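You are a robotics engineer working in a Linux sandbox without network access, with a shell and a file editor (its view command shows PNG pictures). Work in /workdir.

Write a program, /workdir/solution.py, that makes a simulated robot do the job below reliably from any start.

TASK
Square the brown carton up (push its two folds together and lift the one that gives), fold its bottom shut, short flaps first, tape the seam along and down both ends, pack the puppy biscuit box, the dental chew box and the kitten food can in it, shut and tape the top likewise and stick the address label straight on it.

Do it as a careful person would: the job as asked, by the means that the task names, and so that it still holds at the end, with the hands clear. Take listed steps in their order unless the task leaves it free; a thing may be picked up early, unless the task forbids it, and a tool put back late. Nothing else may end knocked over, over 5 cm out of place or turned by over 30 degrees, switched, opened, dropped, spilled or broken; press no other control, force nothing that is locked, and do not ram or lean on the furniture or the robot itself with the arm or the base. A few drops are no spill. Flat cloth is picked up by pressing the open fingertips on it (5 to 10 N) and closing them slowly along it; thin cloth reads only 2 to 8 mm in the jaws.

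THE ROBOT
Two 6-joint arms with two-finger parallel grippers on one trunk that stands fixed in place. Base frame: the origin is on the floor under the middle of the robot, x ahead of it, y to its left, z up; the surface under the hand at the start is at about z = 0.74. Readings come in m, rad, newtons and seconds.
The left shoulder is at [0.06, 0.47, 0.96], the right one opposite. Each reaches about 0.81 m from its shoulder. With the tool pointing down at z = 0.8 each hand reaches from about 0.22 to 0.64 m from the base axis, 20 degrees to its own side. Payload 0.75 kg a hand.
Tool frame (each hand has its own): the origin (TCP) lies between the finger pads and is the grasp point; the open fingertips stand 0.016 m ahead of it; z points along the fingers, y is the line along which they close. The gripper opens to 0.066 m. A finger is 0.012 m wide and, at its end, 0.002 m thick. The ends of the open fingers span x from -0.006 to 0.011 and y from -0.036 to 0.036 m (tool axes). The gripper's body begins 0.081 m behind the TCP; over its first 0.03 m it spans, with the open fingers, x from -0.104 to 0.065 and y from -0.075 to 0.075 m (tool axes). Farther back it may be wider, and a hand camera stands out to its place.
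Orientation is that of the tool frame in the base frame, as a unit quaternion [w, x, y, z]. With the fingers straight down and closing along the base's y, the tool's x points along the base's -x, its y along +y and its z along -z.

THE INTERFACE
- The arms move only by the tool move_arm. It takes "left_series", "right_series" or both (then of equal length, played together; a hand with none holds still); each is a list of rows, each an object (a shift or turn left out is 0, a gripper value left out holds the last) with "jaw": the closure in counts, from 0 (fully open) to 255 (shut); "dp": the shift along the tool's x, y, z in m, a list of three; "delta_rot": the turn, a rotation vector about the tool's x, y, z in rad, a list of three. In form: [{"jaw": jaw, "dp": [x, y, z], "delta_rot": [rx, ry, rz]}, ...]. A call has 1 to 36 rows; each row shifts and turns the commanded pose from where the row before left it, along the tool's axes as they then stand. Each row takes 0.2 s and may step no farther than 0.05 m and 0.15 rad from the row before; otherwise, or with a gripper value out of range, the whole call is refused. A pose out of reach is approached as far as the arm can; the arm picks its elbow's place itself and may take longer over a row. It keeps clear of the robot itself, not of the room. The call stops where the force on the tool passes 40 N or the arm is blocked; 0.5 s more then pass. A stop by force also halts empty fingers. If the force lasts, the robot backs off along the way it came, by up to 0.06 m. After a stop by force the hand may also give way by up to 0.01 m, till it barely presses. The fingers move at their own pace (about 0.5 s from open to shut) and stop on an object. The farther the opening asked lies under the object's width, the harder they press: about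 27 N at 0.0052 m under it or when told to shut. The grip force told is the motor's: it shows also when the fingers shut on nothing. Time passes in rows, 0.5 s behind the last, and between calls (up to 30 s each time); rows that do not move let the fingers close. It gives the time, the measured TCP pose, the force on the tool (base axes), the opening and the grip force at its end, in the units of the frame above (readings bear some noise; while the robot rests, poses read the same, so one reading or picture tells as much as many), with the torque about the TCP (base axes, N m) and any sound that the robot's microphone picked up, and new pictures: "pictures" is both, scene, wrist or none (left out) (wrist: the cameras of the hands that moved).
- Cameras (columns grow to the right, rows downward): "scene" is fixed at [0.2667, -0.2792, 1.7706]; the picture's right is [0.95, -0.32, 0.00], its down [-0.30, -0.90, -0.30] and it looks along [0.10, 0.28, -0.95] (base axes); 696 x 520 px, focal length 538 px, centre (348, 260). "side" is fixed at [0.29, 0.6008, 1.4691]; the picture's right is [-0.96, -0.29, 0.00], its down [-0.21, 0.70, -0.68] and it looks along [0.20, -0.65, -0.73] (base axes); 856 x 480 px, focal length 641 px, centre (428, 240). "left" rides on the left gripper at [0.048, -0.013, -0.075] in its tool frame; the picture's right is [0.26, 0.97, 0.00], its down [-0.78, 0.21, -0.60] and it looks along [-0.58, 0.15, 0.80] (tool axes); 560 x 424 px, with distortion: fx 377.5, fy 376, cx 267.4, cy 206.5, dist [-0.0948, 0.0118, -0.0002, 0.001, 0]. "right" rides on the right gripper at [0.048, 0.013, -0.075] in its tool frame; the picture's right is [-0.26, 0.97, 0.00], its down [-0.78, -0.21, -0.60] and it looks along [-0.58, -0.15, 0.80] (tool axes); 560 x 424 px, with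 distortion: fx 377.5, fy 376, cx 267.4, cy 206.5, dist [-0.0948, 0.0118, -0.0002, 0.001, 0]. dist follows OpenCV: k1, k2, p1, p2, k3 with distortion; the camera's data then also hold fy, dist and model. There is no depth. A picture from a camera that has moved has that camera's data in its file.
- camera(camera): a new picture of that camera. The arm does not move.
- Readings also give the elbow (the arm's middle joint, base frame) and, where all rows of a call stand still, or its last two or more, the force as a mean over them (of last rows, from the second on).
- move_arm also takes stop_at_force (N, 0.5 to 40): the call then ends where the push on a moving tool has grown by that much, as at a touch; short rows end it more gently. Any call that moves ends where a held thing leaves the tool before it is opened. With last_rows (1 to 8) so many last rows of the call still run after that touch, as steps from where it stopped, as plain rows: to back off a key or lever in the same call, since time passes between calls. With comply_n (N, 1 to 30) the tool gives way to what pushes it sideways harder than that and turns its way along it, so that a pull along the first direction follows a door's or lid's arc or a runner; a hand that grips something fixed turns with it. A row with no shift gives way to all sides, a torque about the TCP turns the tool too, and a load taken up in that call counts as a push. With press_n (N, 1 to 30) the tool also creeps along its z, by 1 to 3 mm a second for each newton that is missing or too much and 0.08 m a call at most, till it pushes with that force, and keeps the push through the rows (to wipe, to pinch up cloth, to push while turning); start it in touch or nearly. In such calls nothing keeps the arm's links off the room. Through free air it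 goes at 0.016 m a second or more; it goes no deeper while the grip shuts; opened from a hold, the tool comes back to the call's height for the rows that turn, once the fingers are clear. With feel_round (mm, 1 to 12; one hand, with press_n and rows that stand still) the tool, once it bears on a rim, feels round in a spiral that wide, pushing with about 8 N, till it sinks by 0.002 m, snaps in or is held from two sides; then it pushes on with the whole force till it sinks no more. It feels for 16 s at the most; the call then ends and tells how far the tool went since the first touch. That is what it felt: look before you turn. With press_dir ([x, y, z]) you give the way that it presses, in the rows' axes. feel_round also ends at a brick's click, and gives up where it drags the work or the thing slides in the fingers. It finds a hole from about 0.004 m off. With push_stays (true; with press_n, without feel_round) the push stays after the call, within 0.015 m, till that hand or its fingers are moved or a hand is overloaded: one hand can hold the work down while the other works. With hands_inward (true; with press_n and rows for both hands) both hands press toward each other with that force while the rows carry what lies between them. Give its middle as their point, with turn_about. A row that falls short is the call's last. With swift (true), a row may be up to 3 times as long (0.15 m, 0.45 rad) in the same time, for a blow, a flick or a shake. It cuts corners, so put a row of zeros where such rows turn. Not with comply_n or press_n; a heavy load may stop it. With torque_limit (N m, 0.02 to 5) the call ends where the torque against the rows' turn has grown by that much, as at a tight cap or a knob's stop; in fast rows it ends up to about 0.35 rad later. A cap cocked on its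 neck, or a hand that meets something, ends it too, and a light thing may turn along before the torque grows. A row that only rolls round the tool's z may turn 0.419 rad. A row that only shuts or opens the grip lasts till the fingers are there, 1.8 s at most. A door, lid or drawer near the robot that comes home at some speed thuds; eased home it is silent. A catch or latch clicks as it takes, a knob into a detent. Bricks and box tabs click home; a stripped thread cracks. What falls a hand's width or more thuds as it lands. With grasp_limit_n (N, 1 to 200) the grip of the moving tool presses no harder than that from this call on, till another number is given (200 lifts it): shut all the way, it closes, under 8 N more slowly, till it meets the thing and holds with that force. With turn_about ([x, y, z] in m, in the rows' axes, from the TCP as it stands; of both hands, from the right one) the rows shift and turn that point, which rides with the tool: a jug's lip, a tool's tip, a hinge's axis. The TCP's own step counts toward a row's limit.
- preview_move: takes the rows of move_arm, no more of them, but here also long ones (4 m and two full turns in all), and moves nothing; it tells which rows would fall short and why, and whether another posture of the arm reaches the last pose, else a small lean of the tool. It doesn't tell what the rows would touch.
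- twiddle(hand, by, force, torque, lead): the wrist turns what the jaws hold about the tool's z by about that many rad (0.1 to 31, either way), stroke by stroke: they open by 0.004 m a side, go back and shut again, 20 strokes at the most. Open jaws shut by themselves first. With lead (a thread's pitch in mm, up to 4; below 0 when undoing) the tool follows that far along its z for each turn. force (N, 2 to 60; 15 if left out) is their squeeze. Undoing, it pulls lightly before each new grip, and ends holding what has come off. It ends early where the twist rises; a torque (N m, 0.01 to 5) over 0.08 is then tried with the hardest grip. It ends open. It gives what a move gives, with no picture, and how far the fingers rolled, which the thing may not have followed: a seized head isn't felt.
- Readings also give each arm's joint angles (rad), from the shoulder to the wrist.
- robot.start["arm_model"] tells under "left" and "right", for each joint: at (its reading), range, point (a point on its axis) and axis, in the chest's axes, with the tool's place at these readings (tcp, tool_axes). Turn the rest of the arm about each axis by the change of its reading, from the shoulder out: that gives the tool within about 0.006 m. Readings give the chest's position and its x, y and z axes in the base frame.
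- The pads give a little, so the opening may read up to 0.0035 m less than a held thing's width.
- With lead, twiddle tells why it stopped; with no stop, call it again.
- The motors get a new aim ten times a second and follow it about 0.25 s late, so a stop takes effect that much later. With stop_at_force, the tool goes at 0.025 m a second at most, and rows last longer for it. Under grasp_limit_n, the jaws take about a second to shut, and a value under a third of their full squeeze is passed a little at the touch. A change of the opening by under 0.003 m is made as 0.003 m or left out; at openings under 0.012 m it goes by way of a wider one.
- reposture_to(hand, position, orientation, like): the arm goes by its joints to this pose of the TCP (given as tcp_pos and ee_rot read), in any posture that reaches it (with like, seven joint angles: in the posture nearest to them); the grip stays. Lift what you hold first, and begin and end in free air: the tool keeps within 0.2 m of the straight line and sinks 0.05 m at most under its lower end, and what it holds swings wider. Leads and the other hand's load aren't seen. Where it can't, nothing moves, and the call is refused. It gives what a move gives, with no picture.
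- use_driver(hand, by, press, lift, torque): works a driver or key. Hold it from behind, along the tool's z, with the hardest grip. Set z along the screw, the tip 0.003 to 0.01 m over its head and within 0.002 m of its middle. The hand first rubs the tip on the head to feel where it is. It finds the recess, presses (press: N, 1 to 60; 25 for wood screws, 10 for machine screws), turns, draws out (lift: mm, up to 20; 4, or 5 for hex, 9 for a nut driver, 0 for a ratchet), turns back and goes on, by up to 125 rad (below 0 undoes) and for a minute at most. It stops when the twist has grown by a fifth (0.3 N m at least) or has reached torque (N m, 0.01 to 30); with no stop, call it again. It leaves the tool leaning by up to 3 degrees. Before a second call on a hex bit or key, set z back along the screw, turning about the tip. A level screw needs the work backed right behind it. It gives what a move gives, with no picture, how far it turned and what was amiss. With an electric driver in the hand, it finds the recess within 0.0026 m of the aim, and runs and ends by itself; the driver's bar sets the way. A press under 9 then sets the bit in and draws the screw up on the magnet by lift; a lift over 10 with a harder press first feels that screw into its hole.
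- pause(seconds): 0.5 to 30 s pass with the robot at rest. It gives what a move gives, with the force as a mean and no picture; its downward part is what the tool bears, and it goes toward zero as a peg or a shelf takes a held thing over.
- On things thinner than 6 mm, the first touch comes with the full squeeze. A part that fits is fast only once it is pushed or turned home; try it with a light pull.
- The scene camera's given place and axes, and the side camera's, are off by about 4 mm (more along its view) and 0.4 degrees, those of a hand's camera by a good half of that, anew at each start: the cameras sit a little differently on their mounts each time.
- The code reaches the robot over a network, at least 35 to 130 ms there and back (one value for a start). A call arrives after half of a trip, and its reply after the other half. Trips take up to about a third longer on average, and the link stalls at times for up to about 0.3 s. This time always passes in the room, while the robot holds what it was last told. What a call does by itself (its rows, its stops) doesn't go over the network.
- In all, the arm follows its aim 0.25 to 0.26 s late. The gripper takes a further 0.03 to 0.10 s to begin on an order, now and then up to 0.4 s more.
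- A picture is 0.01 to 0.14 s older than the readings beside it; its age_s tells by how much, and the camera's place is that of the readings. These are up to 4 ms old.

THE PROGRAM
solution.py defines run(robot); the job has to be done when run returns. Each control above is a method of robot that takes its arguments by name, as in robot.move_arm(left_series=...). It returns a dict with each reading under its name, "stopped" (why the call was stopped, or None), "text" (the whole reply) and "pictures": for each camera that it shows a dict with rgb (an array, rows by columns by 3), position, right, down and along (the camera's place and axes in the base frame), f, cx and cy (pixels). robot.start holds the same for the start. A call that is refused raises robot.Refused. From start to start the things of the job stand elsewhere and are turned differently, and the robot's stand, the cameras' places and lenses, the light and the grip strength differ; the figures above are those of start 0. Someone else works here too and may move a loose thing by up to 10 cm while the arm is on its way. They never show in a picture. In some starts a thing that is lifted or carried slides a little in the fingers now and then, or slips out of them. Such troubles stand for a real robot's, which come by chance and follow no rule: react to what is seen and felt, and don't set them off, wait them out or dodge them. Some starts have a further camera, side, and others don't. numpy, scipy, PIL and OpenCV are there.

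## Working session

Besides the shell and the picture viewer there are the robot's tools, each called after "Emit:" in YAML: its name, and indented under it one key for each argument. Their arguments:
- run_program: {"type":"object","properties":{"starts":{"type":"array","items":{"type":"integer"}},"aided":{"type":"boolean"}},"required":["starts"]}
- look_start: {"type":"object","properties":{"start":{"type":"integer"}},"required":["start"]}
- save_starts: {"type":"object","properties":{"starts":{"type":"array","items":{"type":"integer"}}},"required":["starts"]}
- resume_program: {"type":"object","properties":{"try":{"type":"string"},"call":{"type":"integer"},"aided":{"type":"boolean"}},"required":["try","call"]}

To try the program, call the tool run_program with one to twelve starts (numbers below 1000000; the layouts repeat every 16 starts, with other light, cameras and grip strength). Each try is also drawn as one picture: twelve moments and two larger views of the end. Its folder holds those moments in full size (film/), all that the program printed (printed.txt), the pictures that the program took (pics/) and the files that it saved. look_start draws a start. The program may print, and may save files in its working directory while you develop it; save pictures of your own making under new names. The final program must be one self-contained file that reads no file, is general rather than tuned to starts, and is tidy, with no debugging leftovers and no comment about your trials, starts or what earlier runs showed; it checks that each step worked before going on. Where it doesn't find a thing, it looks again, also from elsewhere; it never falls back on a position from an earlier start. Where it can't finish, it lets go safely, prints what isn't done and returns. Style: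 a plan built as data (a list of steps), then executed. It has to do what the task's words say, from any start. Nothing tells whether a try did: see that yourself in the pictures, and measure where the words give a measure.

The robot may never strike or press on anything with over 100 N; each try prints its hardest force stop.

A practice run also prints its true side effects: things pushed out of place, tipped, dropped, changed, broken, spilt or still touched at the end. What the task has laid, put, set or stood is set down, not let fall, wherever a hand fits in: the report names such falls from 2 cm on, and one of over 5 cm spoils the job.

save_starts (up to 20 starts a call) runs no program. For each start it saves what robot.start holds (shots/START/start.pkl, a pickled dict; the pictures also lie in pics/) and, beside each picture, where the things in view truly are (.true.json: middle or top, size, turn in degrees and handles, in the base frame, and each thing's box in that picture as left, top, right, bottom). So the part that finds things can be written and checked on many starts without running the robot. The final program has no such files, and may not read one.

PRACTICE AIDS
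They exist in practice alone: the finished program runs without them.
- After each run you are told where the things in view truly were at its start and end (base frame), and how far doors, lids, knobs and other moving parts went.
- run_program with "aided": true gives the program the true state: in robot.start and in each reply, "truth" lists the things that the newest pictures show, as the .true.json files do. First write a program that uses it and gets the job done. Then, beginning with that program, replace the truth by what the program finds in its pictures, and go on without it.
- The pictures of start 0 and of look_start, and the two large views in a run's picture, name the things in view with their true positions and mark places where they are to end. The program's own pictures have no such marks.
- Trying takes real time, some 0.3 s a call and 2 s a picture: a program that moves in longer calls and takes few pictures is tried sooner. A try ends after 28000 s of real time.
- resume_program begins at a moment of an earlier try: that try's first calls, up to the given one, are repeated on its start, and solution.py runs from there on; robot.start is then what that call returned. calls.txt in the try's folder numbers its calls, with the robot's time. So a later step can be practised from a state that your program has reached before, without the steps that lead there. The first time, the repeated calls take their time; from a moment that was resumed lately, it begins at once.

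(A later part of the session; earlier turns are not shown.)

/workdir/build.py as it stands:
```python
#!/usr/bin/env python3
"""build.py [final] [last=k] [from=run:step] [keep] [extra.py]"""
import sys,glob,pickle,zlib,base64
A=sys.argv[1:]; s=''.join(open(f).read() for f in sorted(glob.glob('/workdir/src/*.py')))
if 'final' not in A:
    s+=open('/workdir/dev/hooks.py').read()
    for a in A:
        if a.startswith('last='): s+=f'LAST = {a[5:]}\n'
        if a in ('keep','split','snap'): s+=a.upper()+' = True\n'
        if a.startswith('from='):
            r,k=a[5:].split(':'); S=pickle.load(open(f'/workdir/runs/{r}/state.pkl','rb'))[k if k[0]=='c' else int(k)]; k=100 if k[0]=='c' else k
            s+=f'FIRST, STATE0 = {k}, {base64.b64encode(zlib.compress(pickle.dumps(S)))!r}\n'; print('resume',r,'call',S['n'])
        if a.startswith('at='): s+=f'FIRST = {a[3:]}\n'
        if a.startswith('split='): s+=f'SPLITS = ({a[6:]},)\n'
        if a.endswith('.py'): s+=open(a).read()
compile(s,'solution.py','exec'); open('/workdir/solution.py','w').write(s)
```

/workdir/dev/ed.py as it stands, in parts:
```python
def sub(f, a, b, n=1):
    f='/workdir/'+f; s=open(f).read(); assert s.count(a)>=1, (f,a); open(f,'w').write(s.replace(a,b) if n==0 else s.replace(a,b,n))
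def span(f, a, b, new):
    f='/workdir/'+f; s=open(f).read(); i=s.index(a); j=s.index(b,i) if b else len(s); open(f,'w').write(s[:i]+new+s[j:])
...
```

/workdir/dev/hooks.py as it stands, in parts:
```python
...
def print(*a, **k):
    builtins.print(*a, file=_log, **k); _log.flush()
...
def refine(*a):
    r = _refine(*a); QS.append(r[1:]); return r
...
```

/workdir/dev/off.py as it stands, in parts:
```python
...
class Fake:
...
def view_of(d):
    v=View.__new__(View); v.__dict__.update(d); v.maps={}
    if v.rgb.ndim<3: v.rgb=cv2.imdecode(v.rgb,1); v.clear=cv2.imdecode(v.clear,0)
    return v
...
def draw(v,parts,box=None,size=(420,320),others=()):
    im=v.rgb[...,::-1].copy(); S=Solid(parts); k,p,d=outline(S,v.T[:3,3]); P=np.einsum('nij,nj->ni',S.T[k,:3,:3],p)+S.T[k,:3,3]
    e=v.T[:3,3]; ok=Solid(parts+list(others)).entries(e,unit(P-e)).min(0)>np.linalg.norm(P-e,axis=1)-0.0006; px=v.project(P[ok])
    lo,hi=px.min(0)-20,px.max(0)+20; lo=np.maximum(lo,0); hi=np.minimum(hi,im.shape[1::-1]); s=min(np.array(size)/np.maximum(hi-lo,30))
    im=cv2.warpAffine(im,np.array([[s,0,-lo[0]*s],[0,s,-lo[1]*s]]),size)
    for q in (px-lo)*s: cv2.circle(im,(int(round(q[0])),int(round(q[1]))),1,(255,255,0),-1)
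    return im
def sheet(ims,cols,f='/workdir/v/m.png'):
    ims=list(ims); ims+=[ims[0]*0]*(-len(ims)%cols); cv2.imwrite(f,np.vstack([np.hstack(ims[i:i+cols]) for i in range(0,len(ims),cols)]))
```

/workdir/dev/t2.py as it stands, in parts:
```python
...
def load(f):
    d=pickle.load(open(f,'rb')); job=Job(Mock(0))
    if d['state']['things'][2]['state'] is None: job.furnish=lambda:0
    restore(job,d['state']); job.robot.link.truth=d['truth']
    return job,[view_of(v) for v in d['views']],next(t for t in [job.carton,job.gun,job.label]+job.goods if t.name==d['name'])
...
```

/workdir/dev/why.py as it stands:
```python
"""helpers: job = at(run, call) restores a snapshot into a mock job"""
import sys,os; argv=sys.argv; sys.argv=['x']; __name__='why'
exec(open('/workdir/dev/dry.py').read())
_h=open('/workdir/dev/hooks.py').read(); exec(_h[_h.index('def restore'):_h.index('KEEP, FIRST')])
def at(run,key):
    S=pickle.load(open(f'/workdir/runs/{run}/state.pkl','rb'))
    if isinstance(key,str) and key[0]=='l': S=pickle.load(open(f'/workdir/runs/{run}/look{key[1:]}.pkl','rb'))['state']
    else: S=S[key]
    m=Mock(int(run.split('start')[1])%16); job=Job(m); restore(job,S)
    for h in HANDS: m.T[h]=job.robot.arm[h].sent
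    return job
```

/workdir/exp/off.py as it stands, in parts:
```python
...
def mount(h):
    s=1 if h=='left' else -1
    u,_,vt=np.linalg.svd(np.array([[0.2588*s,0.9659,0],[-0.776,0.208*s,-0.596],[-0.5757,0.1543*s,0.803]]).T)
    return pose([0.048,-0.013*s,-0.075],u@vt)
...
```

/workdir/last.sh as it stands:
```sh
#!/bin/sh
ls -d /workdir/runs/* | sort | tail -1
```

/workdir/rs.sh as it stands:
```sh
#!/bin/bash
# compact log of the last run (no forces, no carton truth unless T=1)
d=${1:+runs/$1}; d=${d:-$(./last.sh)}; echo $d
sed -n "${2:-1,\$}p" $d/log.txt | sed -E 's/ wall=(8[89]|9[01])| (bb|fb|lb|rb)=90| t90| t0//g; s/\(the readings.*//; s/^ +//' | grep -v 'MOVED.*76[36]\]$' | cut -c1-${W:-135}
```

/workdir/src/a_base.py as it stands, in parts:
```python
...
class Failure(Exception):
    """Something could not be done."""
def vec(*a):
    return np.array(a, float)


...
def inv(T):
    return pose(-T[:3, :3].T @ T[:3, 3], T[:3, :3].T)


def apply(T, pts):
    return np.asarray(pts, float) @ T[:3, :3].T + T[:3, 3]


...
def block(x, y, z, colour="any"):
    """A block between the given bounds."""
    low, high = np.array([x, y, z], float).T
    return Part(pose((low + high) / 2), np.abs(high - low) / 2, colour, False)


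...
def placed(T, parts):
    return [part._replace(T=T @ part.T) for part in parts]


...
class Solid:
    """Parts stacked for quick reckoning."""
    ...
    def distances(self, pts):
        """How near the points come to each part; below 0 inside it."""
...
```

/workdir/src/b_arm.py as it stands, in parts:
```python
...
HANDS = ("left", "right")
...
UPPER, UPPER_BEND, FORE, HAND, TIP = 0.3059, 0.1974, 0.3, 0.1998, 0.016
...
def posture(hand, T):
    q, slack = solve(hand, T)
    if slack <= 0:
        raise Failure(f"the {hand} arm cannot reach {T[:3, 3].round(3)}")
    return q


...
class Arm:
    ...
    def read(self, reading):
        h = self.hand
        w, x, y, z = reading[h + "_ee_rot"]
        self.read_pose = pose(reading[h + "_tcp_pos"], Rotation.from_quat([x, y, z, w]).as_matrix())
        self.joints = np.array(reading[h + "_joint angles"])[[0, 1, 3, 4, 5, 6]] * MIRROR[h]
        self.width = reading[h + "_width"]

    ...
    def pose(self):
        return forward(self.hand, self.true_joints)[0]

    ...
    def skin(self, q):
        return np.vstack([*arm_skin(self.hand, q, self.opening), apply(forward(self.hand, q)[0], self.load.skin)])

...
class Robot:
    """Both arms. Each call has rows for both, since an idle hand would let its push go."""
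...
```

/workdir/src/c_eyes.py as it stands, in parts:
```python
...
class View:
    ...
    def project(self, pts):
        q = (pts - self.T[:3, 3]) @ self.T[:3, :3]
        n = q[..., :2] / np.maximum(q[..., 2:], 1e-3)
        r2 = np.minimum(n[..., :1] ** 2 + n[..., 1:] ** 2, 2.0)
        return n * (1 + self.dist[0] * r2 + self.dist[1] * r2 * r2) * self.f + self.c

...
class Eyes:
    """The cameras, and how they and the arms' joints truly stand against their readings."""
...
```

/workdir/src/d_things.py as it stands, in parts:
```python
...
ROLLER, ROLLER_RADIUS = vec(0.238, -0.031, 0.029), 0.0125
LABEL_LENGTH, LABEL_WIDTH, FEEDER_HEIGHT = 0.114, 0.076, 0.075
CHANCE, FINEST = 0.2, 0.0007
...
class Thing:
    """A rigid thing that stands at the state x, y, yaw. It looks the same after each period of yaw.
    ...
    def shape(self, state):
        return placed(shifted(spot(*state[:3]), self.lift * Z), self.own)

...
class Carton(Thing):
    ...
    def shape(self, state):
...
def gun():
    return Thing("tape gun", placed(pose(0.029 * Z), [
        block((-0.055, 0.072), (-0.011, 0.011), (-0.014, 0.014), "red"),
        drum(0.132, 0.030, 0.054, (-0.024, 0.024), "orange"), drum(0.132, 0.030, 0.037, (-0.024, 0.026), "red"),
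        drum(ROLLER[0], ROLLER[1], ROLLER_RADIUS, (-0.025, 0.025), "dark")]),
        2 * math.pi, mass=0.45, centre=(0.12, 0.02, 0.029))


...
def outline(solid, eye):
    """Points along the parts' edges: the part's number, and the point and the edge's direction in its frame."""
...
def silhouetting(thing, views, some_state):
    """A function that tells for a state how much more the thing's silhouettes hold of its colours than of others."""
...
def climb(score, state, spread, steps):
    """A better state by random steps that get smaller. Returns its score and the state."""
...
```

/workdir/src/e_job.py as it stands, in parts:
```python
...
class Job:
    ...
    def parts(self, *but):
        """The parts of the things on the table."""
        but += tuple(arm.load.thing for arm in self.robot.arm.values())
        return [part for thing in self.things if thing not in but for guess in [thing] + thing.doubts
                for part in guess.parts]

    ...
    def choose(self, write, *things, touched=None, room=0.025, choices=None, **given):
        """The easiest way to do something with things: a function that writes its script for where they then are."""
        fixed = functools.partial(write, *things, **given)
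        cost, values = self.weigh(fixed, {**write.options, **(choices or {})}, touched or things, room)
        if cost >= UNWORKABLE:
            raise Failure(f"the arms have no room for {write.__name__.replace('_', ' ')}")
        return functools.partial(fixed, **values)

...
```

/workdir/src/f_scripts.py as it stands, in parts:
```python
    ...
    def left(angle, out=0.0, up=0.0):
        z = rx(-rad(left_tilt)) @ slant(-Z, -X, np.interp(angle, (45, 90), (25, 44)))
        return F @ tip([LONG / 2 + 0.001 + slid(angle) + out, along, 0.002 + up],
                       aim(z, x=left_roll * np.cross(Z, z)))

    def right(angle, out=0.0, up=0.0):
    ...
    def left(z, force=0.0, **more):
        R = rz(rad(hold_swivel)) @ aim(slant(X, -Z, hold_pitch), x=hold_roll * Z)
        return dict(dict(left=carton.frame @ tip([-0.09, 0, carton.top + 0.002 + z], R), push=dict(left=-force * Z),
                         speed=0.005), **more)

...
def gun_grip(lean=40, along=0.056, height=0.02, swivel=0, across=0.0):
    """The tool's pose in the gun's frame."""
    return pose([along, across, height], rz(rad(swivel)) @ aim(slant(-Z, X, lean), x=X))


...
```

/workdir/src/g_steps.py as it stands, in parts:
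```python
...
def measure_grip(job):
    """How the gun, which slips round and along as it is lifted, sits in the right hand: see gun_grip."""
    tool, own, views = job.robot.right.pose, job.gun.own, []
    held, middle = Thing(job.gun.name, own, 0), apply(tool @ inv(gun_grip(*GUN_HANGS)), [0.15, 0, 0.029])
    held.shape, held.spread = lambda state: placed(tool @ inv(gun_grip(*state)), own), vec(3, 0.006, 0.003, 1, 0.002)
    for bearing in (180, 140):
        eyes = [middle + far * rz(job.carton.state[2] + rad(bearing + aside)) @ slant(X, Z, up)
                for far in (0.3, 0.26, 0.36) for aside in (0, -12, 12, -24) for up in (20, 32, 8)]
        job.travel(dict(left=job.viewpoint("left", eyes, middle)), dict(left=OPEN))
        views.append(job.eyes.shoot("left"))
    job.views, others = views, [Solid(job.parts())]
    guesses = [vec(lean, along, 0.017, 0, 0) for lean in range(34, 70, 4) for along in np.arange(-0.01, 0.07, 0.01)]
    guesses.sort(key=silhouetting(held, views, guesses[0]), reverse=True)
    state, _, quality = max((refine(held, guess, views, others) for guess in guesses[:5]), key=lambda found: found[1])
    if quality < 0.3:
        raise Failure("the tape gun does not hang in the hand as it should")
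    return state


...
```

View /workdir/v/m.png

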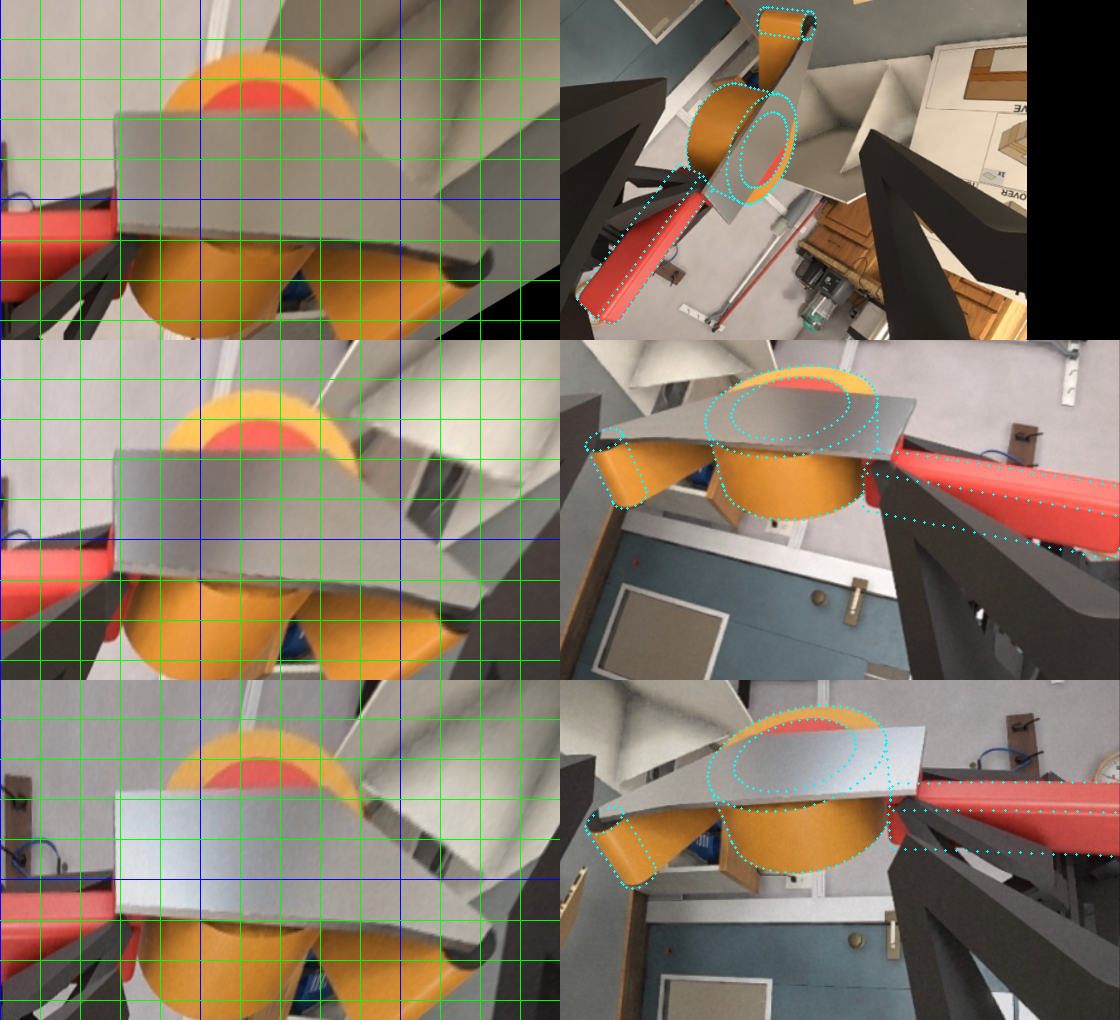

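```bash
cd /workdir && cat > /tmp/t5.py <<'E'
exec(open('/workdir/dev/off.py').read())
PL=[block((0.058,0.16),(-0.017,0.045),(0,0.003))]
NOSE=[block((0.16,0.2),(-0.026,0.015),(0,0.003))]
def fit2(d,own,cover,mode):
    views=[view_of(v) for v in d['views']]; tool=d['tool']
    held=Thing('g',own,0); held.shape,held.spread=lambda state: placed(tool@inv(gun_grip(*state)),own),vec(3,0.006,0.003,1,0.002)
    guesses=[vec(lean,along,0.017,0,0) for lean in range(30,70,4) for along in np.arange(-0.01,0.08,0.01)]
    score=silhouetting(held,views,guesses[0]); guesses.sort(key=score,reverse=True)
    if mode: guesses=[climb(score,g,held.spread*vec(1,1,2,1,1),60)[1] for g in guesses[:5]]+guesses[:3]
    else: guesses=guesses[:5]
    R=[refine(held,g,views,[]) for g in guesses]
    s,sc,q=max(R,key=lambda f:f[1]); return s,sc,q,views,held,sum(np.abs((r[0]-s)/held.spread).max()<1 for r in R)
ims=[]
for f in sorted(glob.glob('/workdir/runs/130_start*/grip*.pkl')):
    d=pickle.load(open(f,'rb')); o=f[18:-4]; g=d['truth'].get('red tape gun')
    for own,mode in ((gun().own+PL,0),(gun().own+PL,1)):
        s,sc,q,views,held,n=fit2(d,own,[],mode); G=d['tool']@inv(gun_grip(*s))
        o+=f' | {s[0]:.0f} {1000*s[1]:.0f} {1000*s[2]:.0f} q{q:.2f} n{n} '+(str(np.round(1000*(apply(G,[0.094,0.0168,0.029])-g['centre'])).astype(int)) if g else '')
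    print(o)
    if 'start7' in f or 'start15' in f: ims+=[draw(v,held.shape(s),size=(500,380)) for v in views]
sheet(ims,2)
E
python3 /tmp/t5.py
```

```text
start1/grip136 | 50 62 16 q0.51 n5 [2 7 0] | 50 62 16 q0.52 n6 [1 6 0]
start1/grip396 | 51 39 18 q0.41 n1 [  1   7 -24] | 48 42 23 q0.39 n1 [  0   9 -21]
start1/grip432 | 50 65 18 q0.52 n4 [-1  7  1] | 50 64 18 q0.53 n3 [-2  7  1]
start1/grip468 | 49 63 17 q0.53 n4 [-1  6  1] | 49 63 17 q0.53 n5 [-1  6  1]
start10/grip135 | 40 59 16 q0.56 n1 [-3 -1  4] | 40 60 16 q0.56 n2 [-4  0  5]
start10/grip368 | 40 61 16 q0.61 n5 [-4  0  5] | 40 60 16 q0.61 n1 [-4  0  4]
start13/grip136 | 43 54 16 q0.50 n1 [-6 -2  0] | 43 54 16 q0.50 n3 [-6 -2  0]
start13/grip386 | 48 52 17 q0.54 n5 [-6 -2  1] | 48 52 17 q0.52 n6 [-6 -2  1]
start15/grip137 | 40 55 17 q0.59 n5 [-4  6  1] | 40 55 17 q0.59 n8 [-4  6  1]
start15/grip381 | 42 52 15 q0.59 n5 [-4  7  1] | 42 52 15 q0.59 n7 [-4  7  1]
start19/grip155 | 42 35 12 q0.57 n5 [-8 -9  1] | 43 34 12 q0.59 n4 [-9 -9  0]
start20/grip147 | 40 51 17 q0.51 n1 [-3 -2  1] | 40 51 17 q0.51 n2 [-3 -2  1]
start22/grip205 | 40 55 22 q0.61 n2 [3 8 6] | 40 55 22 q0.57 n1 [4 8 6]
start28/grip179 | 41 58 22 q0.61 n3 [-3 -4 -4] | 41 59 22 q0.62 n5 [-3 -3 -3]
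start5/grip137 | 49 58 15 q0.53 n3 [3 7 0] | 48 59 16 q0.54 n4 [3 7 0]
start5/grip383 | 49 61 17 q0.51 n4 [1 7 2] | 49 61 17 q0.52 n7 [2 6 2]
start5/grip419 | 43 -18 30 q0.34 n1 [ -2  -2 -81] | 42 -26 30 q0.36 n3 [ -3  -3 -89]
start7/grip136 | 41 36 25 q0.45 n1  | 40 -40 25 q0.37 n2 
start9/grip141 | 41 51 16 q0.59 n5 [-2  2  4] | 40 50 16 q0.59 n7 [-3  3  3]
```

View /workdir/v/m.png

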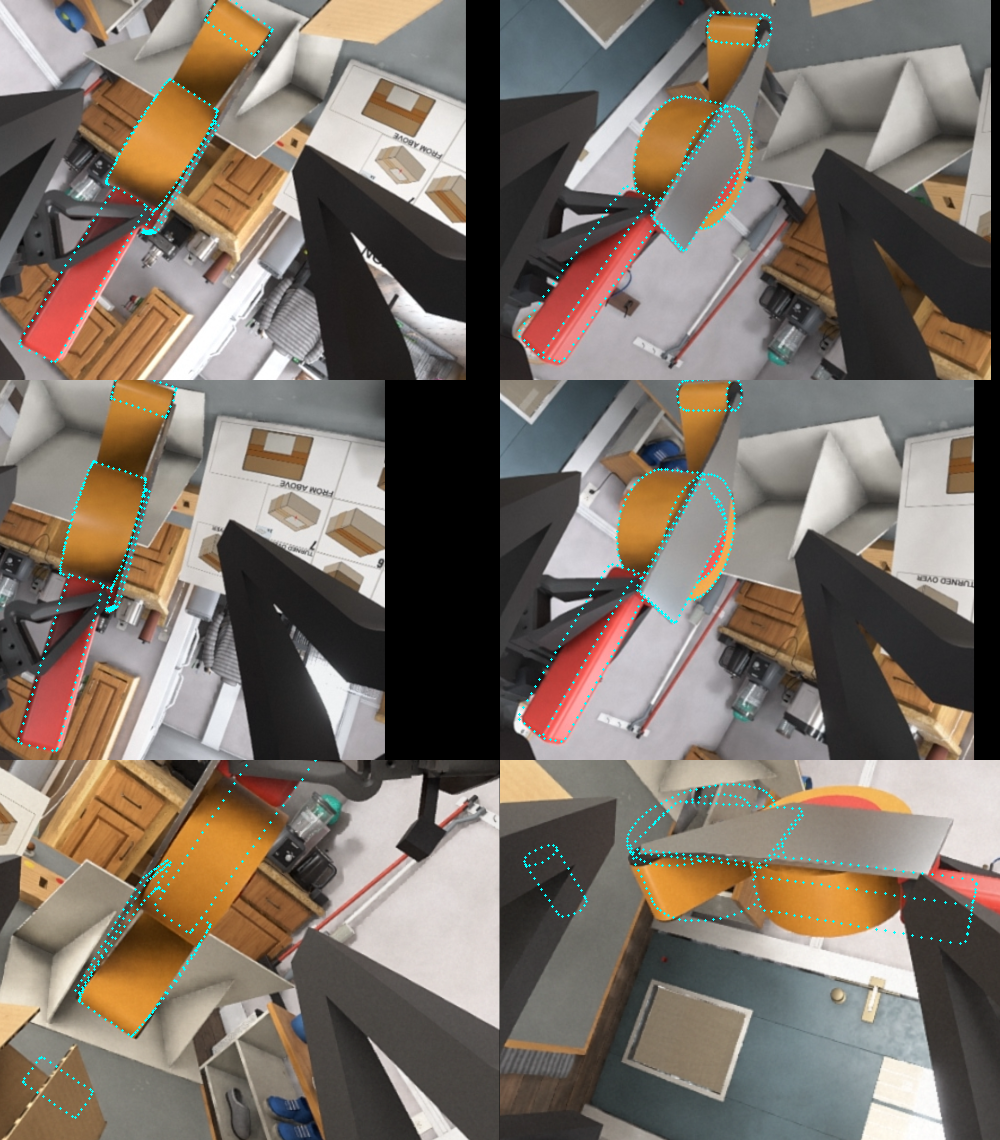

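```bash
cd /workdir && cat > /tmp/t5.py <<'E'
exec(open('/workdir/dev/off.py').read())
PL=[block((0.058,0.16),(-0.017,0.045),(0,0.003))]
def fit2(d,own,mode):
    views=[view_of(v) for v in d['views']]; tool=d['tool']
    held=Thing('g',own,0); held.shape,held.spread=lambda state: placed(tool@inv(gun_grip(*state)),own),vec(3,0.006,0.003,1,0.002)
    R=[refine(held,vec(lean,along,height,0,0),views,[]) for lean in (38,44,50,56) for along in np.arange(0.01,0.08,0.012) for height in (0.016,0.028)]
    s,sc,q=max(R,key=lambda f:f[1]); near=[np.abs((r[0]-s)/held.spread).max()<1.2 for r in R]
    return s,sc,q,views,held,sum(near),max([r[2] for r,n in zip(R,near) if abs(r[0][1]-s[1])>0.012])
ims=[]
for f in sorted(glob.glob('/workdir/runs/130_start*/grip*.pkl')):
    d=pickle.load(open(f,'rb')); o=f[18:-4]; g=d['truth'].get('red tape gun'); t=time.time()
    for own,mode in ((gun().own+PL,0),):
        s,sc,q,views,held,n,q2=fit2(d,own,mode); G=d['tool']@inv(gun_grip(*s))
        o+=f' | {s[0]:.0f} {1000*s[1]:.0f} {1000*s[2]:.0f} q{q:.2f} n{n} other {q2:.2f} '+(str(np.round(1000*(apply(G,[0.094,0.0168,0.029])-g['centre'])).astype(int)) if g else '')
    print(o,f'{time.time()-t:.1f}s')
    if 'start7' in f or 'grip419' in f: ims+=[draw(v,held.shape(s),size=(400,300)) for v in views]
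sheet(ims,2)
E
python3 /tmp/t5.py
```

```text
start1/grip136 | 49 62 16 q0.53 n29 other 0.40 [2 7 0] 1.9s
start1/grip396 | 51 64 18 q0.54 n25 other 0.44 [1 6 1] 1.9s
start1/grip432 | 50 64 18 q0.53 n28 other 0.42 [-1  7  1] 2.0s
start1/grip468 | 49 63 17 q0.52 n28 other 0.39 [0 6 1] 2.1s
start10/grip135 | 40 60 16 q0.56 n25 other 0.48 [-4  0  5] 1.9s
start10/grip368 | 40 61 16 q0.61 n26 other 0.49 [-4  0  5] 2.0s
start13/grip136 | 43 53 17 q0.51 n29 other 0.43 [-6 -2 -1] 1.9s
start13/grip386 | 48 52 17 q0.54 n33 other 0.41 [-7 -2  1] 1.9s
start15/grip137 | 40 56 17 q0.60 n25 other 0.41 [-4  6  2] 2.0s
start15/grip381 | 42 51 15 q0.59 n27 other 0.41 [-3  7  1] 2.0s
start19/grip155 | 42 35 13 q0.60 n25 other 0.39 [-8 -9  1] 1.9s
start20/grip147 | 40 52 18 q0.54 n27 other 0.44 [-3 -1  1] 1.9s
start22/grip205 | 41 55 22 q0.61 n37 other 0.39 [4 8 6] 2.0s
start28/grip179 | 41 58 22 q0.61 n35 other 0.36 [-2 -4 -4] 1.8s
start5/grip137 | 47 59 18 q0.55 n17 other 0.43 [2 9 0] 1.8s
start5/grip383 | 49 61 17 q0.52 n29 other 0.43 [2 7 2] 1.9s
start5/grip419 | 42 64 31 q0.56 n19 other 0.47 [2 7 1] 2.0s
start7/grip136 | 40 51 26 q0.53 n21 other 0.45  1.9s
start9/grip141 | 41 51 16 q0.59 n29 other 0.38 [-2  2  3] 1.9s
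```

View /workdir/v/m.png

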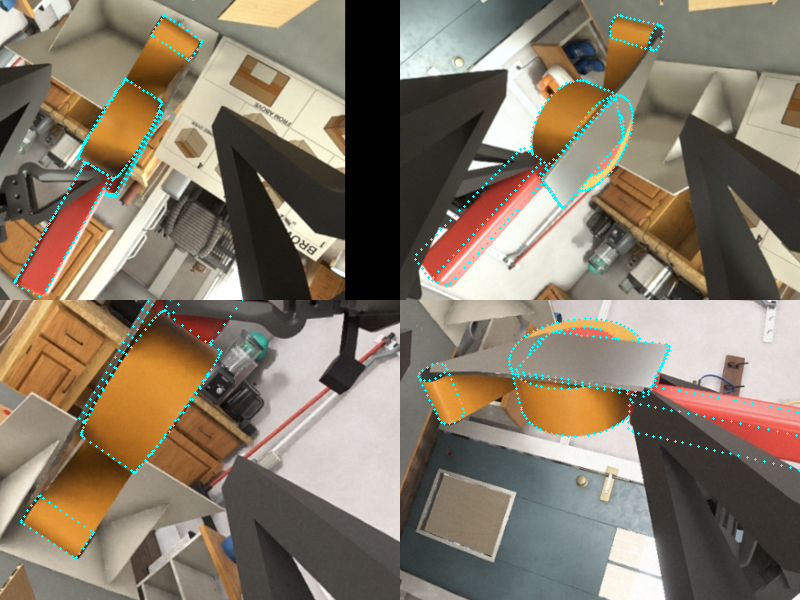

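```bash
cd /workdir && cat > /tmp/e2.py <<'E'
import sys; sys.path.insert(0,'dev'); from ed import *
sub(G,"tool, own, views = job.robot.right.pose, job.gun.own, []","tool, own, views = job.robot.right.pose, job.gun.own + GUN_PLATE, []")
span(G,"    guesses = [vec(lean, along, 0.017, 0, 0)","        raise Failure(\"the tape gun does not hang","""    guesses = itertools.product((38, 44, 50, 56), np.arange(0.01, 0.08, 0.012), (0.016, 0.028), [0], [0])
    state, _, quality = max((refine(held, vec(*guess), views, others) for guess in guesses), key=lambda found: found[1])
    if quality < 0.4:
""")
sub(D,"LABEL_LENGTH, LABEL_WIDTH,","GUN_PLATE = [block((0.058, 0.16), (-0.017, 0.045), (0, 0.003))]\nLABEL_LENGTH, LABEL_WIDTH,")
E
python3 /tmp/e2.py; grep -n -A18 "^def measure_grip" src/g_steps.py | tail -8; cat dev/ed.py; ./build.py
cat > /tmp/t6.py <<'E'
exec(open('/workdir/dev/why.py').read())
job=at('130_start7','c139'); gun_=job.gun
w=job.choose(laying_the_gun_down,gun_,place=job.gun_place,along=0.05); T=w()[0]['right']; arm=job.robot.right
goal=posture('right',T); print(arm.q,goal,arm.pose[:3,3],T[:3,3])
obst=job.furniture+job.ground+job.parts()+job.robot.left.parts(job.robot.left.q); S=Solid(obst)
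for s in np.linspace(0,1,11):
    q=arm.q+s*(goal-arm.q); d=S.distances(arm.skin(q)); print(round(s,1),d.argmin(),len(obst),d.min().round(3),(q[1]+q[2]).round(2),(UPPER*math.sin(q[1]+UPPER_BEND)+FORE*math.sin(q[1]+q[2])).round(3))
E
python3 /tmp/t6.py
```

```text
112-    guesses = itertools.product((38, 44, 50, 56), np.arange(0.01, 0.08, 0.012), (0.016, 0.028), [0], [0])
113-    state, _, quality = max((refine(held, vec(*guess), views, others) for guess in guesses), key=lambda found: found[1])
114-    if quality < 0.4:
115-        raise Failure("the tape gun does not hang in the hand as it should")
116-    return state
117-
118-
119-def fold_long_flaps(job):
def sub(f, a, b, n=1):
    f='/workdir/'+f; s=open(f).read(); assert s.count(a)>=1, (f,a); open(f,'w').write(s.replace(a,b) if n==0 else s.replace(a,b,n))
def span(f, a, b, new):
    f='/workdir/'+f; s=open(f).read(); i=s.index(a); j=s.index(b,i) if b else len(s); open(f,'w').write(s[:i]+new+s[j:])
A,B,C,D,E,F,G=['src/'+n+'.py' for n in 'a_base b_arm c_eyes d_things e_job f_scripts g_steps'.split()]; H='dev/hooks.py'
[ 0.455  0.42   0.381  0.36   1.67  -0.538] [-0.302  0.14   2.281  1.3    0.357  1.418] [ 0.485 -0.185  1.272] [ 0.47  -0.527  0.87 ]Traceback (most recent call last):
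  File "/tmp/t6.py", line 7, in <module>
    q=arm.q+s*(goal-arm.q); d=S.distances(arm.skin(q)); print(round(s,1),d.argmin(),len(obst),d.min().round(3),(q[1]+q[2]).round(2),(UPPER*math.sin(q[1]+UPPER_BEND)+FORE*math.sin(q[1]+q[2])).round(3))
                                                                                                                                    ^^^^^^^^^^^^^^^^^^^^^^^^^^^^^^^^^^^^^^^^^^^^^^^^^^^^^^^^^^^^^^^^
AttributeError: 'float' object has no attribute 'round'
```

```bash
cd /workdir && ./rs.sh 130_start9 132,204 | cut -c1-140
```

```text
runs/130_start9
.[194] l[404,-130,827] m[7,2,16] F[-5,16,8] w0 r[435,-308,831] m[-1,-2,-2] F[-1,-11,2] w60 C[410,-311,792] y-171  
.[195] l[404,-130,803] m[13,-5,40] F[-7,22,16] w0 r[435,-308,807] m[2,-8,-3] F[0,-14,2] w60 C[413,-317,792] y-171  
.[196] l[401,-110,803] m[-1,0,7] F[2,-4,-3] w0 r[439,-327,807] m[-2,0,-3] F[-2,0,1] w60 C[414,-312,792] y-170  
.[197] l[397,-90,903] m[-3,1,8] F[3,-4,-2] w0 r[442,-347,907] m[0,-2,1] F[2,0,-2] w60 C[414,-312,792] y-170  
see[203] brown carton q0.79/3 [402,-224] [11,90,0,1,-1,1] err[6,3,1] 0.9 | C[414,-312,792] y-170 
STEP 7 pack the puppy biscuit box [203] t=504.7
see[207] puppy biscui q0.58/1 [482,122] 15 err[5,1] -0.1 z0.759
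plan passing_over 0.1 pitch:15 away:(-0.025, 0)
plan passing_over 0.1 pitch:15 away:(-0.025, 0)
see[209] puppy biscui q0.80/1 [483,125] 15 err[6,4] 0.3 z0.759
.[210] l[487,126,791] m[-1,-2,0] F[-1,1,2] w66 C[414,-312,792] y-170  
.[211] l[487,126,756] m[0,0,1] F[1,0,1] w66 C[414,-312,792] y-170  
.[212] l[487,126,756] m[-1,1,-2] F[-2,0,3] w50 C[414,-312,792] y-170  
.[213] l[462,126,821] m[0,-1,5] F[0,0,-3] w50 C[414,-312,792] y-170  
.[215] l[344,-40,756] m[-1,2,-3] F[-1,3,0] w50 C[414,-312,792] y-170  
.[216] l[344,-40,756] m[1,2,-4] F[0,-2,1] w64 C[414,-312,792] y-170  
.[217] l[344,-40,826] m[0,-2,2] F[1,0,-1] w64 C[414,-312,792] y-170  
plan packing 0.0 
plan packing 0.0 
see[220] puppy biscui q0.65/1 [340,-40] -1 err[7,2] 0.4 z0.759
MOVED [221] puppy biscuit box [333,-42,759]->[326,-97,759]
.[221] r[340,-40,790] m[-1,-1,1] F[-1,0,1] w66 C[414,-312,792] y-170  
.[222] r[340,-40,755] m[0,8,24] F[-5,-2,26] w66 C[414,-312,792] y-170  
Trouble, trying to pack the puppy biscuit box: something is in the way of the puppy biscuit box.
.[223]  C[414,-312,792] y-170  
.[224]  C[414,-312,792] y-170  
.[225] l[250,233,996] m[2,-1,2] F[1,1,-2] w64 r[340,-32,869] m[-1,-1,3] F[0,0,-2] w66 C[414,-312,792] y-170  
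see[230] brown carton q0.79/1 [400,-225] [11,90,-1,2,1,2] err[5,2,1] 0.8 | C[414,-312,792] y-170 
CHECK FAILED
see[234] puppy biscui q0.75/2 [332,-94] 3 err[5,1] 0.9 z0.759
plan packing 0.0 
plan packing 0.0 
see[236] puppy biscui q0.80/1 [334,-94] 3 err[7,1] 0.8 z0.759
TXT 237 stopped in row 5 (right hand): the force on the tool passed its limit at 56 N 
.[237] r[332,-84,843] m[0,0,0] F[0,1,0] w66 C[416,-319,792] y-168  
Trouble, trying to pack the puppy biscuit box: a move was stopped (stopped in row 5 (right hand): the force on the tool passed its limi
.[238]  C[416,-319,792] y-168  
.[239]  C[416,-319,792] y-168  
.[240] l[290,89,962] m[2,-2,10] F[0,0,-2] w64 r[332,-84,953] m[2,1,9] F[1,0,-3] w66 C[416,-319,792] y-168  
see[247] brown carton q0.78/1 [403,-233] [12,90,0,-2,0,1] err[7,1,1] 0.2 | C[416,-319,792] y-168 
CHECK FAILED
see[251] puppy biscui q0.77/1 [332,-94] 3 err[5,1] 0.7 z0.759
plan packing 0.1 
plan packing 0.1 
see[253] puppy biscui q0.81/1 [334,-93] 3 err[7,2] 0.8 z0.759
TXT 254 stopped in row 5 (right hand): the force on the tool passed its limit at 54 N 
.[254] r[332,-82,844] m[0,0,0] F[0,1,-1] w66 C[416,-319,792] y-168  
Trouble, trying to pack the puppy biscuit box: a move was stopped (stopped in row 5 (right hand): the force on the tool passed its limi
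.[255]  C[416,-319,792] y-168  
.[256]  C[416,-319,792] y-168  
.[257] l[289,42,959] m[1,-3,12] F[0,0,-2] w64 r[332,-82,944] m[1,1,11] F[1,0,-2] w66 C[416,-319,792] y-168  
see[265] brown carton q0.78/1 [401,-233] [12,90,-1,-1,1,1] err[6,1,1] 0.0 | C[416,-319,792] y-168 
CHECK FAILED
see[269] puppy biscui q0.77/1 [332,-94] 3 err[5,1] 0.6 z0.759
plan packing 0.1 
plan packing 0.1 
see[272] puppy biscui q0.72/1 [335,-94] 2 err[8,1] 0.5 z0.759
.[273] r[335,-94,790] m[0,0,-1] F[0,0,1] w66 C[448,-375,792] y-167 bt=-20  
.[274] r[335,-94,755] m[0,-1,0] F[0,1,1] w66 C[448,-375,792] y-167 bt=-20  
.[275] r[335,-94,755] m[0,-1,-2] F[0,1,3] w50 C[448,-375,792] y-167 bt=-20  
.[276] r[335,-94,820] m[0,-1,1] F[-1,0,-2] w50 C[448,-375,792] y-167 bt=-20  
Trouble, trying to pack the puppy biscuit box: the right arm finds no free way.
.[277]  C[448,-375,792] y-167 bt=-20  
.[278]  C[448,-375,792] y-167 bt=-20  
.[279] l[291,39,956] m[-1,0,3] F[-1,0,-2] w64 r[335,-95,971] m[-1,-1,0] F[-1,0,-3] w50 C[448,-375,792] y-167 bt=-20  
.[281] r[335,-94,755] m[-1,-1,-1] F[1,0,0] w50 C[448,-375,792] y-167 bt=-20  
.[282] r[335,-94,755] m[-1,-1,-2] F[1,1,2] w64 C[448,-375,792] y-167 bt=-20  
.[283] r[335,-94,825] m[-1,-1,-1] F[0,0,-2] w64 C[448,-375,792] y-167 bt=-20  
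see[289] brown carton q0.72/1 [431,-287] [14,90,-2,0,-1,0] err[6,3,1] 0.8 | C[448,-375,792] y-167 bt=-20 
CHECK FAILED
NOT DONE pack the puppy biscuit box
END [289] t=624.8
```

```bash
cd /workdir && ./rs.sh 130_start19 208,252 | sed -E 's/ C\[.*//' | cut -c1-140; ./rs.sh 130_start19 270,288 | sed -E 's/ C\[.*//' | cut -c1-140
```

```text
runs/130_start19
see[299] brown carton q0.76/1 [354,-231] [2,90,1,0,2,2] err[-7,-7,1] 0.3 |
STEP 9 pack the kitten food can [299] t=671.7
see[303] kitten food  q0.82/1 [292,68] 0 err[-1,-2] -9.0 z0.759
plan passing_over 0.0 pitch:15
plan passing_over 0.0 pitch:15
see[305] kitten food  q0.72/1 [290,64] 0 err[-3,-6] -9.0 z0.759
.[306] l[294,64,791] m[0,0,2] F[0,0,2] w66
.[307] l[294,64,756] m[-2,1,-1] F[0,0,2] w66
.[308] l[294,64,756] m[-1,2,-1] F[-1,2,2] w55
.[309] l[294,64,821] m[-1,-3,2] F[0,0,-3] w55
.[311] l[344,-40,756] m[-1,1,0] F[-1,2,1] w55
.[312] l[344,-40,756] m[-1,0,-3] F[1,-2,1] w66
.[313] l[344,-40,826] m[1,0,2] F[0,-2,-2] w66
plan packing 0.2 pitch:-10
plan packing 0.1 
see[316] kitten food  q0.72/1 [347,-39] 0 err[1,-5] -10.0 z0.759
.[317] r[347,-39,790] m[0,-4,-5] F[-1,-2,1] w66
MOVED [318] kitten food can [346,-34,759]->[344,-21,768]
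.[318] r[347,-39,755] m[-2,3,0] F[1,0,2] w66
MOVED [319] kitten food can [344,-21,768]->[344,-37,768]
.[319] r[347,-39,755] m[-1,1,-2] F[0,0,4] w38
Trouble, trying to pack the kitten food can: the right hand has no proper hold of the kitten food can.
.[320] 
.[321] 
.[322] l[252,236,997] m[-1,1,2] F[1,0,-1] w66 r[346,-38,863] m[0,-1,0] F[0,0,-2] w52
see[328] brown carton q0.70/1 [354,-231] [2,90,0,-3,3,4] err[-7,-8,1] 0.2 |
CHECK FAILED
see[332] kitten food  q0.68/5 [338,-48] 0 err[-6,-11] -1.0 z0.768
plan packing 0.2 pitch:-10
plan packing 0.1 
see[334] kitten food  q0.53/5 NOT FOUND
see[338] kitten food  q0.83/1 [339,-49] 0 err[-5,-12] -1.0 z0.768
plan packing 0.1 
see[340] kitten food  q0.56/5 NOT FOUND
see[344] kitten food  q0.81/1 [339,-49] 0 err[-5,-12] -1.0 z0.768
plan packing 0.1 
see[346] kitten food  q0.58/5 NOT FOUND
see[350] kitten food  q0.81/1 [339,-49] 0 err[-5,-12] -1.0 z0.768
plan packing 0.1 
see[352] kitten food  q0.56/5 NOT FOUND
see[356] kitten food  q0.81/1 [339,-48] 0 err[-5,-11] -1.0 z0.768
Trouble, trying to pack the kitten food can: the kitten food can is never where it was seen.
.[357] 
.[358] 
.[359] l[290,93,963] m[-1,-1,3] F[0,0,-2] w66 r[261,-180,1013] m[1,-2,-2] F[-1,-1,-3] w66
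runs/130_start19
.[393] 
.[394] 
.[395] l[286,85,962] m[0,-1,2] F[0,1,-3] w66 r[259,-180,1017] m[-1,-2,-3] F[0,-1,-2] w66
see[400] brown carton q0.73/1 [354,-230] [2,90,0,0,3,3] err[-8,-6,1] 0.3 |
CHECK FAILED
see[404] kitten food  q0.66/5 [339,-48] 0 err[-5,-11] -1.0 z0.768
plan packing 0.2 pitch:-10
plan packing 0.1 
see[406] kitten food  q0.60/5 [348,-46] 0 err[4,-9] -1.0 z0.768
.[407] r[348,-46,790] m[1,-4,-5] F[-2,-3,1] w66
.[408] r[348,-46,755] m[1,1,1] F[0,0,2] w66
.[409] r[348,-46,755] m[0,-1,-2] F[-2,-4,2] w38
Trouble, trying to pack the kitten food can: the right hand has no proper hold of the kitten food can.
.[410] 
.[411] 
.[412] l[284,81,959] m[0,0,2] F[0,0,-2] w66 r[348,-47,873] m[-1,-1,0] F[1,-1,-1] w52
see[418] brown carton q0.70/1 [353,-231] [2,90,0,-2,3,4] err[-8,-8,1] 0.3 |
CHECK FAILED
NOT DONE pack the kitten food can
```

```bash
cd /workdir && cat > /tmp/t7.py <<'E'
exec(open('/workdir/dev/why.py').read())
ims=[]
for n in (316,334,406):
    d=pickle.load(open(f'/workdir/runs/130_start19/look{n}.pkl','rb')); job=at('130_start19',f'l{n}'); v=view_of(d['views'][0]); can=job.goods[2]
    im=v.rgb[...,::-1].copy(); S=Solid(can.parts); k,p,_=outline(S,v.T[:3,3]); P=np.einsum('nij,nj->ni',S.T[k,:3,:3],p)+S.T[k,:3,3]
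    for q in v.project(P): cv2.circle(im,tuple(q.round().astype(int).tolist()),1,(255,255,0),-1)
    T=job.robot.right.pose
    for q in v.project(apply(T,[(x,y,TIP) for x in (-0.003,0.003) for y in (-0.033,0.033)])): cv2.circle(im,tuple(q.round().astype(int).tolist()),2,(0,0,255),-1)
    ims.append(im); print(T[:3,3],job.robot.right.miss,job.robot.right.read_pose[:3,3],T[:3,2],job.robot.right.read_pose[:3,2])
sheet(ims,2)
E
python3 /tmp/t7.py
```

```text
[ 0.338 -0.042  0.853] [-0.002 -0.002 -0.003] [ 0.337 -0.029  0.845] [ 0.001 -0.002 -1.   ] [ 0.055  0.018 -0.998]
[ 0.339 -0.053  0.85 ] [ 0.001 -0.006 -0.006] [ 0.338 -0.04   0.843] [ 0.006 -0.003 -1.   ] [ 0.061  0.019 -0.998]
[ 0.338 -0.049  0.852] [-0.001 -0.002 -0.004] [ 0.337 -0.036  0.844] [ 0.007 -0.006 -1.   ] [ 0.061  0.016 -0.998]
```

View /workdir/v/m.png

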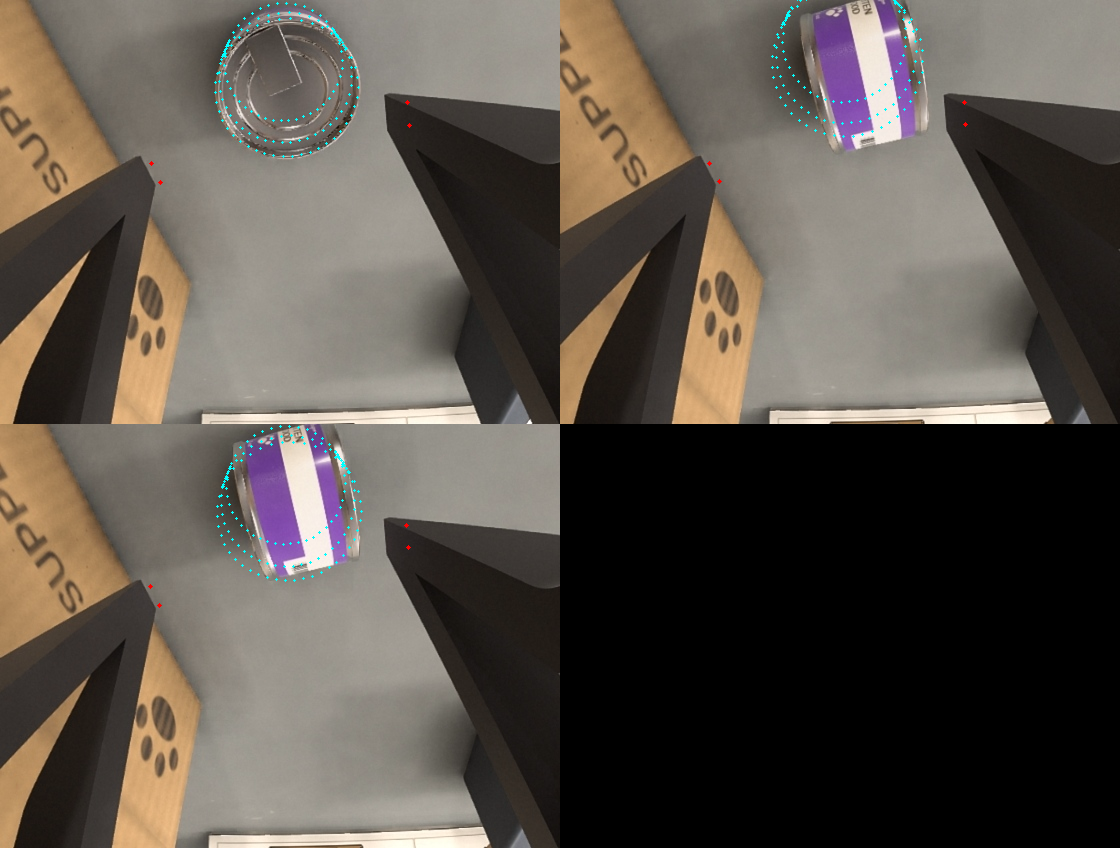

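```bash
cd /workdir && cat > /tmp/t8.py <<'E'
exec(open('/workdir/dev/off.py').read())
ims=[]
for r in ('130_start19','130_start10'):
    f=sorted(glob.glob(f'/workdir/runs/{r}/look*.pkl'),key=lambda f:int(f.split('look')[1][:-4]))[0]; d=pickle.load(open(f,'rb')); V=[view_of(v) for v in d['views']]
    for h in HANDS:
        M=np.array([v.rgb for v in V if v.camera==h]); ims+=[np.sort(M,0)[-3][60:260,80:480,::-1]]; 
ims=[cv2.resize(i,None,fx=1.4,fy=1.4) for i in ims]
sheet(ims,2); print(len(M))
for n in range(6):
    s=pickle.load(open(f'/workdir/shots/{n}/start.pkl','rb')); e=Eyes(Robot(Fake(s))); print([(e.mount[h][:3,3]*1000).round(1) for h in HANDS],e.mount['left'][:3,2],s['pictures']['left']['f'],s['pictures']['left']['rgb'].shape)
E
python3 /tmp/t8.py
```

```text
8
[array([ 47.8, -11.8, -75. ]), array([ 46.1,  13. , -75.1])] [-0.577  0.151  0.803] 377.5 (424, 560, 3)
[array([ 48.6, -12.4, -74.8]), array([ 46.9,  13.3, -75. ])] [-0.577  0.153  0.803] 377.5 (424, 560, 3)
[array([ 47.5, -12.8, -74.8]), array([ 48.8,  12.8, -74.6])] [-0.576  0.155  0.802] 377.5 (424, 560, 3)
[array([ 48. , -12.6, -74.7]), array([ 48.6,  13.5, -74.5])] [-0.576  0.152  0.803] 377.5 (424, 560, 3)
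[array([ 48.1, -13.1, -75. ]), array([ 47.8,  13.6, -75. ])] [-0.578  0.153  0.802] 377.5 (424, 560, 3)
[array([ 47.4, -12.4, -74.8]), array([ 47.8,  11.4, -75.2])] [-0.577  0.152  0.803] 377.5 (424, 560, 3)
```

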